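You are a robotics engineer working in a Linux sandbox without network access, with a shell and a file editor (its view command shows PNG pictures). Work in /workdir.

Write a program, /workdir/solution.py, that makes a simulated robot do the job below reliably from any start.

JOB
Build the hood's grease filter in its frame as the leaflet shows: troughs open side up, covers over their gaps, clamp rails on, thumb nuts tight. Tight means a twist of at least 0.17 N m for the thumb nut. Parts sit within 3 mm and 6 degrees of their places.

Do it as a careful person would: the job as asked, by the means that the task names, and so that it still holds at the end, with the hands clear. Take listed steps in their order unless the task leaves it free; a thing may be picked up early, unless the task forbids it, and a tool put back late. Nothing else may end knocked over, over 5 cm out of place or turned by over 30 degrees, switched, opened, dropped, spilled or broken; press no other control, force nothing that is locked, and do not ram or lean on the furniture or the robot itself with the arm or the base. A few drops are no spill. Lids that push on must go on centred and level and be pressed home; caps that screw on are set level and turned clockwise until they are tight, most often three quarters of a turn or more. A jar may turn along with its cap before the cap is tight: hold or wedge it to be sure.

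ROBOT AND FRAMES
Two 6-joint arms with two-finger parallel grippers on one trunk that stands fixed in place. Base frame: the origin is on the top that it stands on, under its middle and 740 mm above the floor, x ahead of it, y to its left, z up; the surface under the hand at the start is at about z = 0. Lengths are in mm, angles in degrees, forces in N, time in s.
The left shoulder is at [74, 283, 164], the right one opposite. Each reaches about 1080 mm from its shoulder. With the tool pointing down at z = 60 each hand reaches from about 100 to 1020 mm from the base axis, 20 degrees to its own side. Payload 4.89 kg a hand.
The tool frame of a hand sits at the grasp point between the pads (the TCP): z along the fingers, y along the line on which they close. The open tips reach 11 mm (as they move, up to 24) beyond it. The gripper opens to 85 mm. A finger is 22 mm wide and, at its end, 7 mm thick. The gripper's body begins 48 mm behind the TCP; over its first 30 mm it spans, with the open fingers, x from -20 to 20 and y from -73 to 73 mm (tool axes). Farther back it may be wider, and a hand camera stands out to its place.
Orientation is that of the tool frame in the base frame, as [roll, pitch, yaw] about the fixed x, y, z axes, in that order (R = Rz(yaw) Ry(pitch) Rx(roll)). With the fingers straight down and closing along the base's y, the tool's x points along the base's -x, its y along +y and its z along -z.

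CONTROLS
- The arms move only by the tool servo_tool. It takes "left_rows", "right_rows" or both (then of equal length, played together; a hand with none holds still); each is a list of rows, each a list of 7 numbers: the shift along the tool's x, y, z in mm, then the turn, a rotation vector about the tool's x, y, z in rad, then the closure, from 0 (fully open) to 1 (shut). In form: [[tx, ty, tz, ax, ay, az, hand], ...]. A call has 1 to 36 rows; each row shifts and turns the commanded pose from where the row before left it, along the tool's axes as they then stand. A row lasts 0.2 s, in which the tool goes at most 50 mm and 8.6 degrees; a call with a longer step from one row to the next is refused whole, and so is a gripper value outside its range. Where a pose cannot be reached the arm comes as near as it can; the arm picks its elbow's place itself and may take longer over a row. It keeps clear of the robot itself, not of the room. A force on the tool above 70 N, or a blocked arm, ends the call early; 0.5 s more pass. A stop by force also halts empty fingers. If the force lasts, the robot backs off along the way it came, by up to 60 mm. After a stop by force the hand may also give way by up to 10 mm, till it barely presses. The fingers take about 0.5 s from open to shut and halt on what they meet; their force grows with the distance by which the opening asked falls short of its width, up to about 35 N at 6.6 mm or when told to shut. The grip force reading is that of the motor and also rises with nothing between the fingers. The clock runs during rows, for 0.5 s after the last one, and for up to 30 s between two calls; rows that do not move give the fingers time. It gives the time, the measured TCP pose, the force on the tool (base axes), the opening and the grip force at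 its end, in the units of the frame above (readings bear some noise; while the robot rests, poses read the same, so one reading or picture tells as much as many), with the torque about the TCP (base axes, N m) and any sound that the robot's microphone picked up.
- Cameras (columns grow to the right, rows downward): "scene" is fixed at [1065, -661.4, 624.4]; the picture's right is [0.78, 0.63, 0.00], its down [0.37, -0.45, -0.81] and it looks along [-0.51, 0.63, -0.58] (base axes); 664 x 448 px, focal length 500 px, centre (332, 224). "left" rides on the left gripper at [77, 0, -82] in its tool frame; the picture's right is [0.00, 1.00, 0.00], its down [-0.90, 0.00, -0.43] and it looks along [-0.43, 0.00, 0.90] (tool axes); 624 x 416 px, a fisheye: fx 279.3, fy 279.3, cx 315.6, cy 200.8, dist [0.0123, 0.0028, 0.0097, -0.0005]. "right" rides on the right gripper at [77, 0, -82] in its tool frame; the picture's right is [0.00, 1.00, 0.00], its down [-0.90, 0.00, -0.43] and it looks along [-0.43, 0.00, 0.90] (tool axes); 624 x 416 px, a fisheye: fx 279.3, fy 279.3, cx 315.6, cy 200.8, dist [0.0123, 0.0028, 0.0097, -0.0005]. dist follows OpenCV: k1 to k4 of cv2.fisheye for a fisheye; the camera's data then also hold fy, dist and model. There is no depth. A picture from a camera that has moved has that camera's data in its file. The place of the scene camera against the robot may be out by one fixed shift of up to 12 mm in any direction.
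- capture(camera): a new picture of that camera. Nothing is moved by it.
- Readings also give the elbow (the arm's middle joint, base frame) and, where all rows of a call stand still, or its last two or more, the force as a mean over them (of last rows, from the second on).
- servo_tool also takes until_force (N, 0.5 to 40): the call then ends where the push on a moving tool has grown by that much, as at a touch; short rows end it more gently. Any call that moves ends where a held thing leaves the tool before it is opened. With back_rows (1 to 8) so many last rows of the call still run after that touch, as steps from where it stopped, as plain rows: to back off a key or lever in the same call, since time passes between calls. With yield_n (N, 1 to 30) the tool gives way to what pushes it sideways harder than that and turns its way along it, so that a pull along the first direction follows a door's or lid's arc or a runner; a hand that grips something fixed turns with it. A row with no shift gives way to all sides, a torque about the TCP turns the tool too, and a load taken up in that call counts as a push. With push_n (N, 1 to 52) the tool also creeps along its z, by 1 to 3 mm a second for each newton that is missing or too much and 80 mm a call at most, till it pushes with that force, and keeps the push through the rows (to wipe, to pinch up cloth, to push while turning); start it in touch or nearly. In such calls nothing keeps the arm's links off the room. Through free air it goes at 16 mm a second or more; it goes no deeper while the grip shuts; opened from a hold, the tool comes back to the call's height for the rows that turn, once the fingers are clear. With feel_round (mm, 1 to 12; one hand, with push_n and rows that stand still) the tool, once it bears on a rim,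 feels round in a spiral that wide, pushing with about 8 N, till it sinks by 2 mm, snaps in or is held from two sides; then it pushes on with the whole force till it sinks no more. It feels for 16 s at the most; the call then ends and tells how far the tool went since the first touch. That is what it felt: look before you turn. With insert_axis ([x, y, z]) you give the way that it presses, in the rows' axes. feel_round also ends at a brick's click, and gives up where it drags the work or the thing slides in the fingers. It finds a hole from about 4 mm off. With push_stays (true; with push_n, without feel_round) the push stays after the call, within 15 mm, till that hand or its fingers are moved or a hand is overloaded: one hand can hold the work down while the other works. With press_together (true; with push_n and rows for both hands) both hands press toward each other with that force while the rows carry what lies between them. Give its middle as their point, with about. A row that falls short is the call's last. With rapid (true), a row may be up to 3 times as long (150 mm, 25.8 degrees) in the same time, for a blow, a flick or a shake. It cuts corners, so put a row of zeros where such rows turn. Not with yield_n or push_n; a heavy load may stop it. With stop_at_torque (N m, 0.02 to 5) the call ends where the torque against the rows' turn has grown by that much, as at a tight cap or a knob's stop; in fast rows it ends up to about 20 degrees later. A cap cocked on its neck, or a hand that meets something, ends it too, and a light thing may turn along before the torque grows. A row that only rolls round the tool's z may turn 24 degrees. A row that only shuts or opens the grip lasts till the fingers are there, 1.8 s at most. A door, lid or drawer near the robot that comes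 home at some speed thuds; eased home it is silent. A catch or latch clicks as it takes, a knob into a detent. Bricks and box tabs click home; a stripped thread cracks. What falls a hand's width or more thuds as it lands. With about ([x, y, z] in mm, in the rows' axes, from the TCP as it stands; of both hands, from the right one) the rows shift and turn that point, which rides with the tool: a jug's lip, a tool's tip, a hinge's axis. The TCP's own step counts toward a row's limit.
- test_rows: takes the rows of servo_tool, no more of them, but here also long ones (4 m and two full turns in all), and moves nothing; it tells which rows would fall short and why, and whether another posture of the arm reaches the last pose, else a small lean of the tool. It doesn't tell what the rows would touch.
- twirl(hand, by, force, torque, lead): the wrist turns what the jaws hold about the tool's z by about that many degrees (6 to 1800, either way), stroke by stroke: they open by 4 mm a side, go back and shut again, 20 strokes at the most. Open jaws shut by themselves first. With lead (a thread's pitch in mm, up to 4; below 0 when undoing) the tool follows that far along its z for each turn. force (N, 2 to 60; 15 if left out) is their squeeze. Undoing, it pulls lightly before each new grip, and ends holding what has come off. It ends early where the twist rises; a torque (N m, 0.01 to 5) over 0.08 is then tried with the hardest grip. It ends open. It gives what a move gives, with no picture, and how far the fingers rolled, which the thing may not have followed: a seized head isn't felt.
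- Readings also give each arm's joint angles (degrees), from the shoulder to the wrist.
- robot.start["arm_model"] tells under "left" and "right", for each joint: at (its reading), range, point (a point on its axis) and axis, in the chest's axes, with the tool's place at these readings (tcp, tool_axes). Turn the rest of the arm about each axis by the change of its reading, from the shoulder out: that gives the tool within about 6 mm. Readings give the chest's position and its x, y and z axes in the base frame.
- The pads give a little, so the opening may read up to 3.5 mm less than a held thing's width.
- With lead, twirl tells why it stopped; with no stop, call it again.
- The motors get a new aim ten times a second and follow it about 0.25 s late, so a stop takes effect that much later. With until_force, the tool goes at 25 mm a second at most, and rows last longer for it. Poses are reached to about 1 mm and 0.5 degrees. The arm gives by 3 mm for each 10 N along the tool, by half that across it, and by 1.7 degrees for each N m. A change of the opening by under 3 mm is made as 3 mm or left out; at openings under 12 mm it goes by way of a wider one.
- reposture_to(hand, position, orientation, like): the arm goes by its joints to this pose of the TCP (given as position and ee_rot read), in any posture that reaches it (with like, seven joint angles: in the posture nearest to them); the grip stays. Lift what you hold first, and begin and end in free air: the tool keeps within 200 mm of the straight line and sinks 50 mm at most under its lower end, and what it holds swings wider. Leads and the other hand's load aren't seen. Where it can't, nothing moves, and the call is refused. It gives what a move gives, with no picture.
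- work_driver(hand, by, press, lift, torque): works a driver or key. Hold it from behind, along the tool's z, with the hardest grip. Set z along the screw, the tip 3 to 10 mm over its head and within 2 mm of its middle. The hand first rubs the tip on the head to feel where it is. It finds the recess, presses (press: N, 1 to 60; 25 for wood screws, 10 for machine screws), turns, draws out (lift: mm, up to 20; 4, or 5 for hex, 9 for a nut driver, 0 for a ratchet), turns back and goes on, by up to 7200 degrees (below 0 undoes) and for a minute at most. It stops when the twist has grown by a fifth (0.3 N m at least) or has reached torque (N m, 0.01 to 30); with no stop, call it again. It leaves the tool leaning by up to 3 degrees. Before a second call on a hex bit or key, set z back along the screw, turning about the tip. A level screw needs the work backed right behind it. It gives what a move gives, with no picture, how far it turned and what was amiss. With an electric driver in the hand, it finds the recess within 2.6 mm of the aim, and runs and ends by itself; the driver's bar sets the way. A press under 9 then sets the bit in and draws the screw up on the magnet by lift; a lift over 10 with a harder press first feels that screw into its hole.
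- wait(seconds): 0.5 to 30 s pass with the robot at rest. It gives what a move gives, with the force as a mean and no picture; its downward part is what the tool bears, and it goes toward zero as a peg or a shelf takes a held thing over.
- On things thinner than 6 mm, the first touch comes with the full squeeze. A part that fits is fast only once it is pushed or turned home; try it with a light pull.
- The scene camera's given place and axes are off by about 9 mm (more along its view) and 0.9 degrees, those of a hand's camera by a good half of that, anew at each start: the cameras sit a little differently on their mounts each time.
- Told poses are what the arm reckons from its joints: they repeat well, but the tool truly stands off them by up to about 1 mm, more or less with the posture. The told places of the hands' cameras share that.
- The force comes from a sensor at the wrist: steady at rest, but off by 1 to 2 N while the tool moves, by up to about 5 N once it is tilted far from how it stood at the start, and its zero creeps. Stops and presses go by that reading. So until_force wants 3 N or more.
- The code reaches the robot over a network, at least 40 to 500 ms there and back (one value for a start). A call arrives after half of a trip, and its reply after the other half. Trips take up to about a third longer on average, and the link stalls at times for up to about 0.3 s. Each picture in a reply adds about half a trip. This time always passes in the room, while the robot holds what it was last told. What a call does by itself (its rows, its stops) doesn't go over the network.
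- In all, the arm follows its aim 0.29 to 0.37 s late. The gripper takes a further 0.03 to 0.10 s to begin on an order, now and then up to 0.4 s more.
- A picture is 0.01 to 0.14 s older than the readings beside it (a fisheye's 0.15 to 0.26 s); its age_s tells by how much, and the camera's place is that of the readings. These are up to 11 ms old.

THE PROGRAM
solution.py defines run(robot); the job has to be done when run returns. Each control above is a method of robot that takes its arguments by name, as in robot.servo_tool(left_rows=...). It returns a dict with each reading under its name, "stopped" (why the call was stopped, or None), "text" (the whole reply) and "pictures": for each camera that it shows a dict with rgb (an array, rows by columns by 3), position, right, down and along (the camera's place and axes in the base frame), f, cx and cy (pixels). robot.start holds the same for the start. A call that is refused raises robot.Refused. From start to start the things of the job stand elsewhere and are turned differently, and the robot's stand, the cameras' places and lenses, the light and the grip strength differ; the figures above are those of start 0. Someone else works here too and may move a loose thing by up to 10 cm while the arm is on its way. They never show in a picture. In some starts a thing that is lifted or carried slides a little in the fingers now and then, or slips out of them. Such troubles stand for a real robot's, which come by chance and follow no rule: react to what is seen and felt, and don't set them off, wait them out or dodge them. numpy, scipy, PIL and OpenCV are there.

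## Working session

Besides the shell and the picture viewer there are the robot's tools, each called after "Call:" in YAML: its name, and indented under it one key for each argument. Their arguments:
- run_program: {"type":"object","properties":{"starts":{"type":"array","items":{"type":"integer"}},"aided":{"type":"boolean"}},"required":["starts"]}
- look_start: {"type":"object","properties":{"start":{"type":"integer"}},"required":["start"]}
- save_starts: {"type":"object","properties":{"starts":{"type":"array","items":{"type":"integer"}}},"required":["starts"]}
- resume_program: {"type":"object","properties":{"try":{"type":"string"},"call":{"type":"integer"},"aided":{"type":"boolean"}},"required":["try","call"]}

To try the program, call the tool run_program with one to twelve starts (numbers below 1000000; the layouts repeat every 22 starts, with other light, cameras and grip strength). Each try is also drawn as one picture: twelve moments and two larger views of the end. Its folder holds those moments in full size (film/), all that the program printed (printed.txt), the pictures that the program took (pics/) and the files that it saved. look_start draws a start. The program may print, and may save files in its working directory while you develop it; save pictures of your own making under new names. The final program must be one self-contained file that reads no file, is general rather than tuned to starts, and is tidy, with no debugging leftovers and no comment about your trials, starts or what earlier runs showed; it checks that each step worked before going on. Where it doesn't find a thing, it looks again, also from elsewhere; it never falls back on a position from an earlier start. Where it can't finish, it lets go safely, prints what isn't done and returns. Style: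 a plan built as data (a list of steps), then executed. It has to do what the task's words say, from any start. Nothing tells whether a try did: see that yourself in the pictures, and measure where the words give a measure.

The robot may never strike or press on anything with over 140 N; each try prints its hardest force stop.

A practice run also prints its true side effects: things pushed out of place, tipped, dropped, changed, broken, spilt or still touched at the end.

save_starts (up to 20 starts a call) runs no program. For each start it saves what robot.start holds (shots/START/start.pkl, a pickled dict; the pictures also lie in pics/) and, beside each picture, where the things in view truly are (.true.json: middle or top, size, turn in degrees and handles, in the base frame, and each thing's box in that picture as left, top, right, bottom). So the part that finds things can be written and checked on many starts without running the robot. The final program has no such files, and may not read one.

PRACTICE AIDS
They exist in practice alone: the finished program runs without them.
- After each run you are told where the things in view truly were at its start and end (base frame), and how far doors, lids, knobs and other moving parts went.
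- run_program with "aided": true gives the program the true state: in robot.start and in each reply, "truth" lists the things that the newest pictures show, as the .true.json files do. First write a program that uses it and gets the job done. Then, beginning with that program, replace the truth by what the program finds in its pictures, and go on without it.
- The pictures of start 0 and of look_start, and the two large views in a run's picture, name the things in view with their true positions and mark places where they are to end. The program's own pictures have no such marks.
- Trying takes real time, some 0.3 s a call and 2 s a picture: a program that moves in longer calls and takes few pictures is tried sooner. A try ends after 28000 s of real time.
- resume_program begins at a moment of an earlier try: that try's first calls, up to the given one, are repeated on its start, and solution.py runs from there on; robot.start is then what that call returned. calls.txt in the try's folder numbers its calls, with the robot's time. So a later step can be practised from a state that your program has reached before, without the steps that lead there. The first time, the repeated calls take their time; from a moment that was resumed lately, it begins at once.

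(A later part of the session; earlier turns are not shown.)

```bash
cd /workdir && sed -n 420,800p solution.py
```

```text
        weight = found * min(1.0, 80 * len(used) / len(found))
        step = np.zeros(len(change))
        for scale in (reach, reach / 2, reach / 3, reach / 4):
            weighted = slopes.T * weight / (1 + ((miss + slopes @ step) / scale) ** 2)
            step = np.linalg.solve(weighted @ slopes + np.diag(spread ** -2), -weighted @ miss - change / spread ** 2)
        change = change + step
    hit = found & (abs(miss + slopes @ step) < 0.8)
    lengthwise = abs(np.concatenate([edges[i][1][:, 0] for i in used])) > 0.9
    return Fit(change, hit[lengthwise].sum() / max(lengthwise.sum(), 4),
               hit[~lengthwise].sum() / max((~lengthwise).sum(), 8), hit.mean())


def refine(shape, pose, views, spread, reaches=(6, 4, 3, 2, 1.5), others=()):
    """Fits a shape near a pose; spread is given along and about the shape's own axes."""
    pivot = shift(*shape.middle)
    before = [inv(view.pose) @ pose @ pivot for view in views]

    def locals_of(change):
        moved = nudge(change) @ np.diag([1, 1 + change[6] / 100, 1, 1]) @ shift(*-shape.middle)
        return [local @ moved for local in before]

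    fit = register(shape, views, locals_of, [*spread, shape.blur], reaches, others)
    fit.pose = pose @ pivot @ nudge(fit.change) @ inv(pivot)
    return fit


def likeliest(shape, poses, views, count=1, others=()):
    """Those of some similar poses at which most of the shape's edges show."""
    poses, score = np.array(poses), 0.0
    for view in views:
        local = inv(view.pose) @ poses
        points, tangents = view.visible(shape, local[len(poses) // 2], others)
        every = max(1, len(points) // 150)
        points, tangents = points[::every], tangents[::every]
        if len(points):
            pixels, ahead = (view.pixels(p @ local[:, :3, :3].transpose(0, 2, 1) + local[:, None, :3, 3])
                             for p in (points, points + tangents))
            doubled = 2 * np.arctan2(ahead[..., 0] - pixels[..., 0], ahead[..., 1] - pixels[..., 1])
            cos, sin = (cv2.remap(part, pixels.astype(np.float32), None, cv2.INTER_LINEAR) for part in view.directions)
            score = score + (cos * np.cos(doubled) + sin * np.sin(doubled)).sum(1)
    return poses[np.argsort(-score + np.zeros(len(poses)))[:count]]


def around(pose, xs=(0,), ys=(0,), zs=(0,), yaws=(0,)):
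    """The pose shifted and turned along and about its own axes."""
    return [pose @ shift(x, y, z) @ turned for turned in (turn(z=yaw) for yaw in yaws) for z in zs for x in xs for y in ys]


def span(half, step):
    return np.arange(-half, half + step / 2, step)


def sweep(view, shape, centre, half, z, count, scale=2.0):
    """The level poses within half of centre at which the shape's outline best fits the view."""
    margin = int(max(np.hypot(*end) for *ends, _ in shape.outline for end in ends) / scale) + 2
    size = int(2 * half / scale)
    grids = {level: level_grid(centre, z + level, (size / 2 + margin) * scale, scale) for _, _, level in shape.outline}
    maps = {level: edge_directions(*view.sample(view.project(grid))) for level, grid in grids.items()}
    sides = [(line((*a, 0), (*b, 0), np.clip(np.hypot(*np.subtract(b, a)) / 12, 8, None)), level)
             for a, b, level in shape.outline]
    best, best_yaw = np.zeros((size, size), np.float32), np.zeros((size, size), np.float32)
    for yaw in np.arange(0, 180, 2.0):
        turned, scores = turn(z=yaw), []
        for (points, tangents), level in sides:
            doubled = np.radians(2 * (yaw + heading(tangents[0])))
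            response = cv2.addWeighted(maps[level][0], np.cos(doubled), maps[level][1], np.sin(doubled), 0)
            cells = (apply(turned, points)[:, :2] / scale).round().astype(int) + margin
            scores.append(sum(response[i:i + size, j:j + size] for i, j in cells) / len(cells))
        score = (sum(scores) / len(scores) + np.minimum.reduce(scores)) / 2
        best_yaw[score > best] = yaw
        np.maximum(best, score, out=best)
    poses = []
    for _ in range(count):
        i, j = np.unravel_index(best.argmax(), best.shape)
        if best[i, j] < 0.25:
            break
        poses.append(shift(centre[0] + (i - size / 2) * scale, centre[1] + (j - size / 2) * scale, z)
                     @ turn(z=best_yaw[i, j]))
        cv2.circle(best, (int(j), int(i)), round(12 / scale), 0, -1)
    return poses


def best_fit(fits):
    return max(fits, key=lambda fit: fit.lengthwise + fit.crosswise, default=Fit(np.zeros(0)))


def fullest(fits):
    return max(fits, key=lambda fit: fit.share)


def on_bench(pose):
    return shift(z=-pose[2, 3]) @ levelled(pose)


def find_frame(shape, view, centre, half, others=()):
    def fit(poses):
        return best_fit(refine(shape, pose, [view], [10, 10, 8, 1, 1, 3], others=others) for pose in poses)

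    best = fit(sweep(view, shape, centre, half, 0, 5))
    if best.pose is None:
        return None
    # The seats repeat every 60 mm, so a fit may be one seat off.
    best = fit(around(best.pose, ys=(-60, 0, 60)))
    return on_bench(best.pose) if best.holds(0.5) else None


def calibrate(views, shape, frame):
    """Fits the camera's mount and the frame's place on the table to views from several sides."""
    def poses(change):
        return nudge(change[:6]), frame @ shift(*change[6:8]) @ turn(z=change[8])

    def locals_of(change):
        mount, pose = poses(change)
        return [inv(view.told @ mount) @ pose for view in views]

    corners, seen = shape.corners[:32], []
    for view in views:
        near = likeliest(shape, around(frame, span(30, 3), span(30, 3), span(18, 6)), [view], 4)
        best = best_fit(refine(shape, pose, [view], [8, 8, 8, 1, 1, 1.5]) for pose in near)
        if not best.holds(0.5):
            return None
        seen.append(apply(inv(view.pose) @ best.pose, corners))
    spread = np.array([7, 7, 9, 0.7, 0.7, 0.7, 20, 20, 3])
    start = least_squares(lambda change: np.r_[np.ravel([apply(local, corners) for local in locals_of(change)])
                                               - np.ravel(seen), change / spread], np.zeros(9)).x
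    fit = register(shape, views, lambda change: locals_of(start + change), spread / 2, (3, 2, 1.5, 1.5))
    return poses(start + fit.change) if fit.holds(0.55) else None


def white_balance(views, frame):
    """The gains for red, green and blue that make the frame's steel grey; overexposed spots tell nothing."""
    steel = np.vstack([colours[clear] for colours, clear in (view.colours(apply(frame, FRAME.steel)) for view in views)])
    steel = steel[steel.max(1) <= max(245, np.percentile(steel.max(1), 5))] + 8
    cast = np.median(steel / steel[:, 1:2], axis=0)
    return cast.max() / cast


def find_leaflet(view, earlier=None):
    """The leaflet leans back behind the frame with its face away from the robot, or has slid forward from earlier."""
    near = shift(280, 20) @ turn(z=90) if earlier is None else shift(15) @ earlier
    poses = around(near, span(170, 6), span(50, 5), yaws=span(14, 2))
    best = fullest(refine(LEAFLET, pose, [view], [5, 5, 0.5, 0.5, 0.5, 2], (6, 4, 3, 2))
                   for pose in likeliest(LEAFLET, poses, [view], 6))
    return on_bench(best.pose) if best.holds(0.6) else None


def grey(colours):
    red, green, blue = np.moveaxis(np.log(colours + 8), -1, 0)
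    return (red - green > -0.13) & (red - blue < 0.27)


def colours_agree(shape, pose, view):
    """Whether a bar at this pose would be steel and black where the picture is."""
    colours, clear = view.colours(apply(pose, shape.steel))
    if not clear.any() or grey(colours[clear]).mean() < 0.8:
        return False
    handle, plate = np.median(view.colours(apply(pose, HANDLE))[0].max(1)), np.median(colours.max(1))
    return handle < 0.7 * plate if shape is RAIL else handle > min(95, 0.6 * plate)


def tipped(pose, rolls=(-13, 13), pitches=(0,)):
    return [pose @ turn(roll, pitch) for roll in rolls for pitch in pitches]


def find_bars(shape, view, centre, half, z):
    """The troughs, covers or rails that may lie at about the height z."""
    things = []
    for pose in sweep(view, shape, centre, half, z, 16):
        fits = [refine(shape, pose, [view], [10, 5, 3, 1, 1, 3])] if colours_agree(shape, pose, view) else []
        # A rail may lie tipped on its handle, which then shows elsewhere.
        if (fits or shape is RAIL) and not best_fit(fits).holds(0.65):
            fits += [refine(shape, start, [view], [10, 5, 6, 3, 4, 3])
                     for start in tipped(pose) + tipped(pose, (0,), (-14, 14)) if colours_agree(shape, start, view)]
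        fit = best_fit(fits)
        if fit.holds(0.4) and colours_agree(shape, fit.pose, view):
            things.append(Thing(shape, fit.pose, (fit.lengthwise + fit.crosswise) / 2))
    return things


def find_fallen_bar(shape, view, centre, earlier, moved, z=38.0, scale=2.0):
    """The bar, if any, that has come to lie near centre since an earlier view from the same place.

    Among the frame's many edges it is told by the strip of steel that is new in the picture.
    """
    grid = level_grid(centre, z, 300, scale)
    colours, clear = view.colours(grid)
    new = np.where(grey(colours), view.changed(grid, earlier, moved), -1.0 * clear).astype(np.float32)
    near = 1 - norm(grid[..., :2] - centre, axis=2) / 800
    half, top = shape.corners.max(0)[:2], shape.outline[0][2]
    share, strip = 0.22, None
    for yaw in range(0, 180, 3):
        kernel = (abs(apply(turn(z=-yaw), level_grid((0, 0), 0, 132, scale)))[..., :2] < half).all(2)
        score = cv2.filter2D(new, -1, kernel / kernel.sum(), borderType=cv2.BORDER_CONSTANT)
        score = near * score * (score == cv2.dilate(score, np.ones((41, 41))))
        if score.max() > share:
            share, strip = score.max(), shift(*grid.reshape(-1, 3)[score.argmax()]) @ turn(z=yaw)
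    if strip is None:
        return None
    eye = view.pose[:3, 3]

    def merit(fit):
        points = apply(fit.pose, patch(half[0] - 4, span(15, 5), top))
        points = eye + (points - eye) * (z - eye[2]) / (points[:, 2:] - eye[2])
        cells = ((points - grid[0, 0])[:, :2] / scale).round().astype(int).clip(0, len(new) - 1)
        return (fit.lengthwise + fit.crosswise + colours_agree(shape, fit.pose, view)) / 2 + new[tuple(cells.T)].mean()

    sight, fits = strip[:3, 3] - eye, []
    for rise in span(18, 18):
        level = around(shift(*sight * rise / sight[2]) @ strip, span(52, 4), span(12, 2), yaws=span(4.5, 1.5))
        for pitch in span(12, 12):
            poses = np.array(level) @ turn(y=pitch) @ shift(z=-top)
            fits += [refine(shape, pose, [view], [6, 4, 6, 3, 4, 2]) for pose in likeliest(shape, poses, [view], 3)]
    return Thing(shape, max(fits, key=merit).pose, 0.55 + share)


def fit_bar(shape, pose, views, others=()):
    """Fits a trough, cover or rail from close by; it is taken as level unless a tilt fits clearly better.

    With more than one view it is also sought higher, lower and resting on something with one end.
    """
    def fit(starts, spread):
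        def best(poses):
            return best_fit(refine(shape, near, views, spread, others=others) for near in poses)

        first = best(near for start in starts for near in [start, *likeliest(
            shape, around(start, span(12, 3), span(6, 1.5), span(4, 4), span(3, 1.5)), views, 2, others)])
        # The long edges do not tell where it lies along itself.
        return best_fit([first, best(around(first.pose, (-12, -6, 6, 12)))])

    flats, slants = [levelled(pose)], [pose] + tipped(levelled(pose))
    if len(views) > 1:
        flats = around(flats[0], zs=span(12, 12))
        slants += [start for flat in flats for start in tipped(flat, span(16, 16), span(18, 9))]
    level, tilted = fit(flats, [5, 5, 4, 0.02, 0.02, 3]), fit(slants, [6, 5, 6, 4, 4, 3])
    return tilted if tilt(tilted.pose) > 2.5 and tilted.share > level.share + 0.08 else level


def fit_seated_bar(shape, seat, views, others=()):
    return fullest(refine(shape, pose, views, [1, 1, 1.5, 0.5, 0.3, 0.5], (3, 2, 1.5), others)
                   for pose in around(seat, ys=span(1, 1), zs=(0, 2)))


def green(colours):
    return colours[..., 1] > 1.12 * colours[..., 0] + 4


def free_board(view, centre, half=260, scale=4.0):
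    """The middle of the widest bare stretch of green board, if there is room to turn a nut over."""
    image, clear = view.colours(level_grid(centre, BOARD, half, scale))
    room = cv2.distanceTransform(np.pad(green(image) & clear, 1).astype(np.uint8), cv2.DIST_L2, 5)[1:-1, 1:-1] * scale
    spot = np.array(np.unravel_index(room.argmax(), room.shape)) * scale - half + centre[:2]
    return np.r_[spot, BOARD] if room.max() > 50 else None


def find_nuts(view, centre, half, z=12.0, scale=1.5):
    """What may be nuts at about the height z: spots of their size that are yellower than their surroundings."""
    image, clear = view.colours(level_grid(centre, z, half, scale))
    red, green, blue = np.log(image + 12).transpose(2, 0, 1)
    yellow = (green - blue + 0.5 * np.clip(green - 5.3, 0, None)) * (red - green < 0.5) * clear
    inner = cv2.GaussianBlur(yellow, (0, 0), 4 / scale)
    plain = cv2.morphologyEx(inner, cv2.MORPH_OPEN, cv2.getStructuringElement(cv2.MORPH_ELLIPSE, (27, 27)))
    score = cv2.GaussianBlur(inner - np.maximum(plain, np.percentile(inner[clear], 60) if clear.any() else 0),
                             (0, 0), 4 / scale)
    peaks = np.argwhere((score == cv2.dilate(score, np.ones((15, 15)))) & (score > 0.16))
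    return [Thing(NUT, shift(*np.asarray(centre[:2]) + peak * scale - half, z - NUT.middle[2]),
                  min(1.0, 3 * score[tuple(peak)])) for peak in peaks]


def meeting(views, points):
    """Where the sight lines from the views through the points come closest, and how far off they stay."""
    eyes = [view.pose[:3, 3] for view in views]
    across = [np.eye(3) - np.outer(point - eye, point - eye) / norm(point - eye) ** 2 for point, eye in zip(points, eyes)]
    place = np.linalg.solve(sum(across), sum(a @ eye for a, eye in zip(across, eyes)))
    return place, max(norm(a @ (place - eye)) for a, eye in zip(across, eyes))


def nut_at(wheel, lean=0.0, towards=0.0):
    """The pose of a nut from the middle of its wheel and the way its axis leans."""
    return shift(*wheel) @ turn(z=towards) @ turn(y=lean) @ shift(z=-WHEEL)


def hole_shows(pose, view):
    """How much darker than the face round it the nut's hole is, on the face turned to the camera."""
    eye = apply(inv(pose), view.pose[:3, 3])
    z, radius = (15, 8) if eye[2] > WHEEL else (0, 5.5)
    if abs(eye[2] - z) < 0.3 * norm(eye):
        return 0.3
    hole, face = (np.median(view.colours(apply(pose, ring(0, 0, r, z, 8)[0]))[0].sum(1)) for r in (1.2, radius))
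    return min(0.5, 1 - hole / face)


def fit_nut(views, wheel, others=()):
    """The pose of a nut that lies any way up near the given place."""
    def merit(fit):
        sunk = max(0, -apply(fit.pose, NUT.corners)[:, 2].min() - 1.5)
        return fit.share + 0.6 * np.mean([hole_shows(fit.pose, view) for view in views]) - 0.08 * sunk

    ways = [(0, 0), (180, 0)] + [(lean, towards) for lean, step in ((20, 90), (52, 30), (90, 20), (125, 60))
                                 for towards in range(0, 360, step)]
    offsets = np.array(around(np.eye(4), span(3, 1.5), span(3, 1.5), span(6, 2)))
    fits = [refine(NUT, likeliest(NUT, offsets @ nut_at(wheel, *way), views, 1, others)[0], views,
                   [2, 2, 2, 8, 8, 0.01], (3, 2), others) for way in ways]
    best = max((refine(NUT, fit.pose, views, [2, 2, 2, 8, 8, 0.01], (3, 2, 1.5), others)
                for fit in sorted(fits, key=merit)[-6:]), key=merit)
    return best if best.share > 0.4 and merit(best) > 0.6 else None


def fit_screwed_nut(views, seat):
    """The pose of a nut that stands on the stud of this seat, at any height on its thread."""
    near = likeliest(NUT, around(seat, span(2, 1), span(2, 1), np.arange(0, 10)), views, 3)
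    best = fullest(refine(NUT, pose, views, [1, 1, 3, 0.02, 0.02, 0.01], (3, 2, 1.5)) for pose in near)
    return best if best.share > 0.35 else None


# ---------------------------------------------------------------- the arms

OUT_OF_REACH = -1000.0


class Trouble(Exception):
    """Something did not go as planned; the step is begun afresh. place is where a part was lost."""

    def __init__(self, text, place=None):
        super().__init__(text)
        self.place = place


@dataclass
class Load:
    """What a hand holds: its pose in the tool frame, and the tool's pose when it was taken."""
    shape: Shape
    pose: np.ndarray
    taken_at: np.ndarray
    width: float


class Arm:
    def __init__(self, robot, side, readings):
        self.robot, self.side, self.readings = robot, side, readings
        self.sign = 1 if side == "left" else -1
        # The shoulder turns inwards only so far: another bench stands close behind the left one.
        self.inward = 39.3 if side == "left" else 56.0
        self.closure = 0.0
        self.mount, self.gains = np.eye(4), np.ones(3, np.float32)
        self.load = None
        self.leaflet = None
        model, chest = robot.start["arm_model"][side], np.array(robot.start["chest position"], float)
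        self.moving = [low < high for low, high in model["range"]]
        self.limits, self.zero, pivots, axes = (np.array(model[key], float)[self.moving]
                                                for key in ("range", "at", "point", "axis"))
        self.pivots, self.axes = pivots + chest, axes / norm(axes, axis=1, keepdims=True)
        self.tool = shift(*(model["tcp"] + chest))
        self.tool[:3, :3] = Rotation.from_matrix(np.array(model["tool_axes"]).T).as_matrix()

    # readings

    def reading(self, name):
        return np.array(self.readings[f"{self.side}_{name}"], float)

    @property
    def pose(self):
        roll, pitch, yaw = self.reading("ee_rot")
        return shift(*self.reading("position")) @ turn(z=yaw) @ turn(y=pitch) @ turn(x=roll)

    @property
    def angles(self):
        return self.reading("joint angles")[self.moving]

    @property
    def rolled(self):
        """How far the wrist stands clockwise of the middle of its range."""
        return -self.sign * self.angles[-1]

    @property
    def width(self):
        return float(self.reading("width"))

    @property
    def twist(self):
        return self.reading("wrist_torque")[2]
```

```bash
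cd /workdir && sed -n 800,1230p solution.py
```

```text
    @property
    def held(self):
        return Thing(self.load.shape, self.pose @ self.load.pose)

    def look(self):
        picture = self.robot.capture(camera=self.side)["pictures"][self.side]
        return View(picture, self.mount, self.pose, self.width, self.gains)

    # where the links would be

    def links(self, angles):
        """The joints' pivots and axes, and the tool's pose, at these angles."""
        pose, pivots, axes = np.eye(4), [], []
        for pivot, axis, angle in zip(self.pivots, self.axes, angles - self.zero):
            pivots.append(apply(pose, pivot))
            axes.append(pose[:3, :3] @ axis)
            pose = pose @ shift(*pivot) @ turn(*axis * angle) @ shift(*-pivot)
        return np.array(pivots), np.array(axes), pose @ self.tool

    def angles_for(self, tool, angles=None):
        """The joint angles for a tool pose in the present posture, or None if it is out of reach."""
        angles = (self.angles if angles is None else angles).copy()
        for _ in range(40):
            pivots, axes, now = self.links(angles)
            error = np.r_[tool[:3, 3] - now[:3, 3], 300 * np.radians(rotation_vector(tool @ inv(now)))]
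            if norm(error) < 1:
                angles[-1] = wrapped(angles[-1])
                within = (angles > self.limits[:, 0] + 3).all() and (angles < self.limits[:, 1] - 3).all()
                return angles if within and angles[0] < self.inward else None
            rates = np.vstack([np.cross(axes, now[:3, 3] - pivots).T, 300 * axes.T])
            step = np.degrees(rates.T @ np.linalg.solve(rates @ rates.T + 100 * np.eye(6), error))
            angles += step * min(1, 25 / abs(step[:-1]).max(initial=1), 60 / (abs(step[-1]) + 1))
        return None

    def rolled_back(self, tool, angle):
        """This pose, rolled so that the wrist stands that far anticlockwise of the middle of its range."""
        for roll in (0, 90):
            angles = self.angles_for(tool @ turn(z=roll))
            if angles is not None:
                return tool @ turn(z=roll + self.sign * angles[-1] - angle)
        raise Trouble(f"the {self.side} arm cannot reach {tool[:3, 3].round()}")

    def balls(self, angles):
        """Balls that fill the arm from the shoulder to the gripper's body and camera: middles and radii."""
        (base, shoulder, elbow, wrist1, wrist2, wrist3), _, tool = self.links(angles)
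        inward = (shoulder - base) / norm(shoulder - base)
        rods = [(shoulder - 100 * inward, shoulder + 20 * inward, 60), (shoulder, elbow + 131 * inward, 50),
                (elbow, wrist1, 38), (wrist1, wrist2, 44), (wrist2, wrist3, 44), (wrist3, apply(tool, [0, 0, -110]), 42),
                (*apply(tool, [[0, -50, -60], [0, 50, -60]]), 23), (*apply(tool, [[77, 0, -82], [40, 0, -130]]), 22)]
        return (np.vstack([np.linspace(a, b, 20) for a, b, _ in rods]), np.repeat([rod[2] for rod in rods], 20))

    def leaflet_room(self, angles):
        if self.leaflet is None:
            return np.inf
        middles, radii = self.balls(angles)
        local = apply(inv(self.leaflet @ turn(x=60)), middles)
        return (norm(local - local.clip([-210, 0, 0], [210, 306, 0]), axis=1) - radii).min()

    def ease(self, tool):
        """How well the arm can stand at this pose: its room to the leaflet and the bench, less its joints' strain."""
        angles = self.angles_for(tool)
        if angles is None or angles[0] > self.inward - 1 or self.sign * tool[1, 3] < -280:
            return OUT_OF_REACH
        middles, radii = self.balls(angles)
        bench = (middles[:, 2] - radii).min() - BOARD
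        return (min(self.leaflet_room(angles), 25) + 3 * min(bench - 20, 0) - max(abs(angles[-1]) - 160, 0)
                - 3 * max(angles[0] - self.inward + 5, 0) - 2 * max(abs(angles[2]) - 146, 0)
                - 0.02 * abs(angles[-1] - self.angles[-1]))

    def presses_leaflet(self, tool):
        angles = self.angles_for(tool)
        return angles is not None and self.leaflet_room(angles) < -6

    def reaches(self, tools):
        return any(self.ease(tool) > OUT_OF_REACH for tool in tools)

    # moving

    def servo(self, rows, **options):
        """Plays the rows; returns why they were stopped, or None."""
        for first in range(0, len(rows), 36):
            batch = [[float(value) for value in row] for row in rows[first:first + 36]]
            self.readings.update(self.robot.servo_tool(**{f"{self.side}_rows": batch}, **options))
            if self.load and self.width < self.load.width - 4:
                name, self.load = self.load.shape.name, None
                raise Trouble(f"the {name} has left the {self.side} hand", self.reading("position"))
            if self.readings["stopped"]:
                return self.readings["stopped"]
        return None

    def still(self):
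        return [0, 0, 0, 0, 0, 0, self.closure]

    def rows_through(self, goals, stride):
        """Straight ways from pose to pose that keep the wrist in its range, slow where the leaflet is near."""
        rows, start, angles = [], self.pose, self.angles
        for goal in goals:
            reached = self.angles_for(goal, angles)
            if reached is None:
                raise Trouble(f"the {self.side} arm cannot reach {goal[:3, 3].round()}")
            (yaw, swing), (goal_yaw, goal_swing) = yaw_and_swing(start), yaw_and_swing(goal)
            rough = self.sign * ((reached - angles)[-1] - (reached - angles)[0])
            spin = rough + wrapped(goal_yaw - yaw - rough)

            def between(share):
                return tool_at(start[:3, 3] + share * (goal - start)[:3, 3], yaw + share * spin,
                               swing + share * (goal_swing - swing))

            count = int(max(gap(start, goal) / stride, (abs(spin) + norm(goal_swing - swing)) / 8.3)) + 1
            last = start
            for index in range(count):
                found = self.angles_for(between((index + 1) / count), angles)
                angles = angles if found is None else found
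                parts = int(gap(start, goal) / count / 16) + 1 if self.leaflet_room(angles) < 5 else 1
                for part in range(parts):
                    pose = between((index + (part + 1) / parts) / count)
                    step, last = inv(last) @ pose, pose
                    rows.append([*step[:3, 3], *np.radians(rotation_vector(step)), self.closure])
            start, angles = goal, reached
        return rows

    def move(self, *goals, opening=None, stride=45.0):
        """Goes through free air by way of these poses, and comes to rest at the last."""
        if opening is not None:
            self.closure = 1 - opening / 85.2
        stopped = self.servo(self.rows_through(goals, stride) + [self.still()] * (2 if stride > 25 else 1))
        if not stopped and gap(self.pose, goals[-1]) > 5:
            stopped = self.servo(self.rows_through(goals[-1:], stride) + [self.still()])
        if stopped or gap(self.pose, goals[-1]) > 5:
            raise Trouble(f"the {self.side} arm fell short of {goals[-1][:3, 3].round()}: {stopped}")

    def rise(self, by):
        """Goes gently straight up, as far as the arm gets."""
        count = int(by / 17) + 1
        if self.servo([[*self.pose[2, :3] * by / count, 0, 0, 0, self.closure]] * count + [self.still()]):
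            raise Trouble(f"the {self.side} arm was stopped on its way up")

    def travel(self, goal, height=115.0, opening=None):
        """Goes up to the height, across, and down to the goal."""
        def raised(pose):
            return shift(z=max(0, height - pose[2, 3])) @ pose

        if opening is not None and self.pose[2, 3] < height - 10:
            self.rise(height - self.pose[2, 3])
        up = [raised(self.pose)] if self.pose[2, 3] < height - 3 else []
        down = [raised(goal)] if goal[2, 3] < height - 3 else []
        self.move(*up, *down, goal, opening=opening)

    def align(self, goal, within=0.5):
        for _ in range(3):
            if gap(self.pose, goal) < within and norm(rotation_vector(inv(self.pose) @ goal)) < 0.3:
                return
            self.move(goal, stride=20)

    def feel_towards(self, goal, force=5.0):
        """Goes slowly to the goal or to a touch on the way; returns how far short it is."""
        self.servo(self.rows_through([goal], 3.5), until_force=force)
        return gap(self.pose, goal)

    def set_opening(self, opening):
        self.closure = 1 - opening / 85.2
        self.servo([self.still()])

    def let_go(self, opening):
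        self.load = None
        self.set_opening(opening)

    def roll(self, angle, rate, lead=0.0, **options):
        """Rolls the tool about its own z; returns the angle that it turned, and whether it was stopped."""
        count = int(abs(angle) / rate) + 1
        before = self.rolled
        stopped = self.servo([[0, 0, lead * angle / 360 / count, 0, 0, np.radians(angle / count), self.closure]] * count,
                             **options)
        return self.rolled - before, bool(stopped)


# ---------------------------------------------------------------- the job

@dataclass(frozen=True, eq=False)
class Kind:
    """How one kind of part is handled; the heights are those of its underside."""
    shape: Shape
    side: str  # the arm on whose side it is laid out
    seats: list  # its places in the frame
    grip: np.ndarray  # the tool's pose on it
    openings: tuple  # of the fingers on their way down to it, widest first
    squeeze: float  # the opening asked to hold it
    width: float  # the opening read when it is held
    release: float  # the opening that frees it in the frame
    carry: float  # its height on the way
    aside: tuple  # how far from its seat it is held for a free look at both
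    hover: float  # its height for the last look
    play: tuple  # how far it may have slid in the fingers, along and about its axes
    proud: float  # how far above its seat it may be felt to stop when it lies in it
    peer: float = 0.0  # how far the tool leans to see both of its ends in the frame
    slack: float = 2.5  # by how much the opening read may differ from width


def grip_at(along, height):
    return shift(along, 0, height) @ turn(x=180)


TROUGHS = Kind(TROUGH, "right", [shift(0, y, 3) for y in (-90, -30, 30, 90)], grip_at(10, 25.5), (52, 46), squeeze=31,
               width=39.9, release=47, carry=65, aside=(60, 0), hover=36, play=(4, .8, 1.5, 1.5, 3, .4), proud=4, peer=25)
COVERS = Kind(COVER, "left", [shift(0, y, 14) for y in (-60, 0, 60)], grip_at(24, 27), (52, 46), squeeze=31,
              width=39.9, release=47, carry=65, aside=(60, 0), hover=36, play=(4, .8, .05, .02, 3, .4), proud=5)
RAILS = Kind(RAIL, "left", [shift(x, 0, 32) @ turn(z=90) for x in (121, -121)], grip_at(8, 44.5), (30,), squeeze=0,
             width=12, release=20, carry=82, aside=(0, 40), hover=52, play=(4, 1, 2, 1, 3, 1), proud=4)
NUTS = Kind(NUT, "right", [shift(x, y, 35) for x, y in STUDS], grip_at(0, 26.5), (36, 32), squeeze=15,
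            width=24, release=33, carry=82, aside=(-35, 0), hover=70, play=(2, .3, 1, .02, 5, .02), proud=2.5)
LYING_NUTS = replace(NUTS, squeeze=6, width=20, slack=6.6)  # held across the wheel, or else by both faces

APPROACH = 19.0  # the way from the last look at a part down to the grip
ON_STUD = 41.5  # the height of a nut that has dropped onto the start of its thread
THREAD = 6 * 360  # how far it turns from there down to the rail
STROKE = 150.0  # how far the wrist rolls to either side when it turns a nut
TIGHT = 0.26  # N m
RETRIES = [(0, 0), (0, 0), (1, 0), (-1, 0), (0, 1), (0, -1), (0, 0)]  # shifts for a part that is caught
FLAT = (4, 4, 0.5, 0.02, 0.02, 1.5)  # the spread of a fit that only slides and turns on the bench
NEAR = 130.0  # how far from the hand a lost part may come to lie


def lookouts(arm):
    """Poses for a look over the frame and its front, and over the middle, far and near parts of the arm's side."""
    y = 300 * arm.sign
    return {"frame": tool_at((470, 40, 345)), "front": tool_at((600, 0, 280)) @ turn(y=-10),
            "side": tool_at((510, y, 300)), "far": tool_at((560, y, 300)) @ turn(y=-15),
            "near": tool_at((450, y, 300)) @ turn(y=15), "outer": tool_at((480, 1.6 * y, 300))}


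def rests(pose, heights):
    return tilt(pose) < 2.5 and any(abs(z - pose[2, 3]) < 4 for z in heights)


def resting(pose, heights):
    """A pose that is all but level and at one of these heights is taken to be just that."""
    return shift(z=min(heights, key=lambda z: abs(z - pose[2, 3]))) @ on_bench(pose) if rests(pose, heights) else pose


class Job:
    def __init__(self, robot):
        self.robot = robot
        readings = dict(robot.start)
        self.arms = {side: Arm(robot, side, readings) for side in ("right", "left")}
        self.frame = None  # with all that has been built into it
        self.free = {kind: list(kind.seats) for kind in (TROUGHS, COVERS, RAILS, NUTS)}
        self.built = []  # the parts in their seats, in the frame's own axes
        self.loose = []  # the parts that have been seen lying about
        self.failures = []  # the places where a part has been tried in vain
        self.vain_grips = []  # the tool's poses in grips that came to nothing
        self.target = None  # where the part in work was first seen
        self.handled = None  # that part as it was last touched
        self.stray = None  # where a failed attempt has left a part
        self.before = None  # a view of the frame, and its pose, from before the work on this part
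        self.leaflet = None
        self.leaflet_home = None  # the leaflet as it was first seen

    # the arms' turns

    def park(self, arm):
        pose = tool_at((280, 280 * arm.sign, 600))
        if gap(arm.pose, pose) > 10:
            arm.travel(pose)

    def use(self, side):
        for arm in self.arms.values():
            if arm.side != side:
                self.park(arm)
        return self.arms[side]

    def handiest(self, tools, side):
        """Uses the arm of the given side, unless only the other reaches one of these poses."""
        return self.use(max(self.arms, key=lambda each: (self.arms[each].reaches(tools), each == side)))

    def look_from(self, arm, pose):
        arm.travel(pose, opening=85)
        return arm.look()

    # the frame

    def search_frame(self, arm, first):
        shape, places = self.frame.shape if self.frame else FRAME, lookouts(arm)
        for name in dict.fromkeys((first, "frame", "front", "side")):
            view = self.look_from(arm, places[name])
            pose = find_frame(shape, view, (480, 40), 200)
            if pose is not None:
                if self.frame and pose[:3, 0] @ self.frame.pose[:3, 0] < 0:
                    pose = pose @ turn(z=180)
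                self.frame = Thing(shape, pose)
                return view
        raise Trouble("the frame is not to be seen")

    def survey(self, side):
        """Finds the frame, and learns from it how the hand's camera truly sits and how it renders colours."""
        arm = self.use(side)
        views = [self.search_frame(arm, "side")]
        x, y = np.maximum(self.frame.pose[:2, 3], (450, 10))
        for place, yaw in (((x, y - 17 * arm.sign, 220), 90), ((x - 40, y, 300), 180)):
            views.append(self.look_from(arm, tool_at(place, -arm.sign * yaw)))
        found = calibrate(views, self.frame.shape, self.frame.pose)
        if found is None:
            raise Trouble("the views of the frame do not agree")
        arm.mount, self.frame.pose = found
        for view in views:
            view.pose = view.told @ arm.mount
        arm.gains = white_balance(views, self.frame.pose)

    def refit_frame(self, views, others=()):
        shape = self.frame.shape
        near = likeliest(shape, around(self.frame.pose, span(8, 2), span(8, 2), yaws=span(2, 1)), views, 2, others)
        fit = best_fit(refine(shape, pose, views, FLAT, (4, 3, 2, 1.5), others) for pose in near)
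        if not fit.holds(0.4):
            raise Trouble("the frame is not where it was")
        self.frame.pose = fit.pose

    def seat_under(self, kind, pose, within):
        """The free seat, if any, whose middle is this near to the pose, seen from above."""
        local = inv(self.frame.pose) @ pose
        return next((seat for seat in self.free[kind] if norm((local - seat)[:2, 3]) < within), None)

    def build_in(self, kind, seat, pose):
        self.free[kind] = [other for other in self.free[kind] if other is not seat]
        self.built.append(Thing(kind.shape, pose))
        self.frame = Thing(self.frame.shape.holding(kind.shape, pose), self.frame.pose)
        self.before = None

    # the leaflet, which stands in the upper arms' way

    def locate_leaflet(self, side):
        """Looks for the leaflet; returns whether it was seen."""
        arm = self.use(side)
        for y, z in ((150, 520), (130, 600), (220, 560)):
            view = self.look_from(arm, tool_at((350, y * arm.sign, z), -170 * arm.sign) @ turn(y=-10))
            pose = find_leaflet(view, arm.leaflet)
            if pose is not None:
                self.leaflet = Thing(LEAFLET, pose)
                self.leaflet_home = self.leaflet_home or self.leaflet
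                for each in self.arms.values():
                    each.leaflet = pose
                return True
        return False

    def leaflet_push(self):
        """The best push low on the leaflet's face: the side of the arm, and the tool's poses at its start and end."""
        def stroke(x, yaw):
            spot = shift(x, 29, 70)
            way = np.clip((inv(self.leaflet.pose @ spot) @ self.leaflet_home.pose @ spot)[1, 3], 0, 45)
            tool = turn(x=20) @ tool_at((0, 0, fingertip(0)), yaw)
            return [self.leaflet.pose @ spot @ shift(y=y) @ tool for y in (-15, way)]

        def merit(choice):
            side, x, tools = choice
            return min(15, *map(self.arms[side].ease, tools)) + 0.3 * gap(*tools) - 0.03 * abs(x)

        side, _, tools = max(((side, x, stroke(x, yaw)) for side in self.arms for x in span(120, 40)
                              for yaw in (45, 90, 135)), key=merit)
        return side, tools

    def put_leaflet_back(self, side):
        """Slides the leaflet back if the upper arms have brushed it forward."""
        for _ in range(2):
            if not self.locate_leaflet(side) or (self.leaflet.middle - self.leaflet_home.middle)[0] < 25:
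                return
            side, (start, end) = self.leaflet_push()
            arm = self.use(side)
            arm.travel(start, height=220, opening=0)
            short = arm.feel_towards(end, force=12)
            arm.move(start, shift(z=120) @ start, stride=20)

    # finding the loose parts

    def fallen_bars(self, shape, view):
        """The bar on or by the frame, if any, that was not there in the view from before the work on it."""
        if self.before is None or gap(view.pose, self.before[0].pose) > 10:
            return []
        if self.leaflet:
            view.blank(np.vstack([apply(self.leaflet.pose @ shift(y=y), LEAFLET.corners) for y in (0, -45)]))
        earlier, frame = self.before
        bar = find_fallen_bar(shape, view, self.frame.pose[:2, 3], earlier, frame @ inv(self.frame.pose))
        if bar is None:
            return []
        return [bar if overlap(bar, self.frame) else Thing(shape, bar.pose, 0.6)]

    def scan(self, kind, view):
        """Notes the loose parts that this view shows."""
        centre = np.r_[np.clip(view.pose[0, 3] + 60, 420, 520), view.pose[1, 3]]
        if kind is NUTS:
            for part in self.built:
                if part.shape is NUT:
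                    view.blank(apply(self.frame.pose, part.middle + 1.6 * (part.corners - part.middle)))
            found = find_nuts(view, centre, 360)
        else:
            found = [bar for shape in ([COVER, RAIL] if kind is COVERS else [kind.shape])
                     for z in ((BOARD,) if self.stray is None else (BOARD, 30))
                     for bar in find_bars(shape, view, centre, 240, z) if not overlap(bar, self.frame)]
            found += self.fallen_bars(kind.shape, view)
        kept = []
        for thing in sorted(found, key=lambda thing: -thing.sure):
            on_leaflet = self.leaflet and self.leaflet.hides(thing, view)
            if 100 < thing.middle[0] < 740 and not on_leaflet and not any(
                    overlap(thing, other) and abs(thing.pose[:3, 0] @ other.pose[:3, 0]) > 0.95 for other in kept):
                kept.append(thing)
        self.loose = kept + [thing for thing in self.loose if not any(overlap(thing, new) for new in kept)]

    def near_stray(self, thing):
        return self.stray is not None and norm((thing.middle - self.stray)[:2]) < NEAR

    def failures_at(self, thing):
        return sum(norm((thing.middle - place)[:2]) < 25 for place in self.failures)

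    def promise(self, thing):
        return thing.sure + 0.25 * self.near_stray(thing) - 0.25 * self.failures_at(thing)

    def seek(self, kind):
        """The next part of this kind: what lies on the frame or on other parts goes first."""
        def known(least):
            return [thing for thing in self.loose if thing.shape is kind.shape and self.promise(thing) > least]

        other = "left" if kind.side == "right" else "right"
        tour = ([(kind.side, name) for name in ("front", "far", "near", "outer", "frame")]
                + [(other, "far"), (other, "near")] if kind is NUTS
                else [(kind.side, name) for name in ("side", "far", "near", "outer", "frame")])
        for side, name in tour:
            if known(0.7):
                break
            arm = self.use(side)
            self.scan(kind, self.look_from(arm, lookouts(arm)[name]))
        candidates = known(0.7) or known(-np.inf)
        if not candidates:
            raise Trouble(f"no {kind.shape.name} is to be seen")
```

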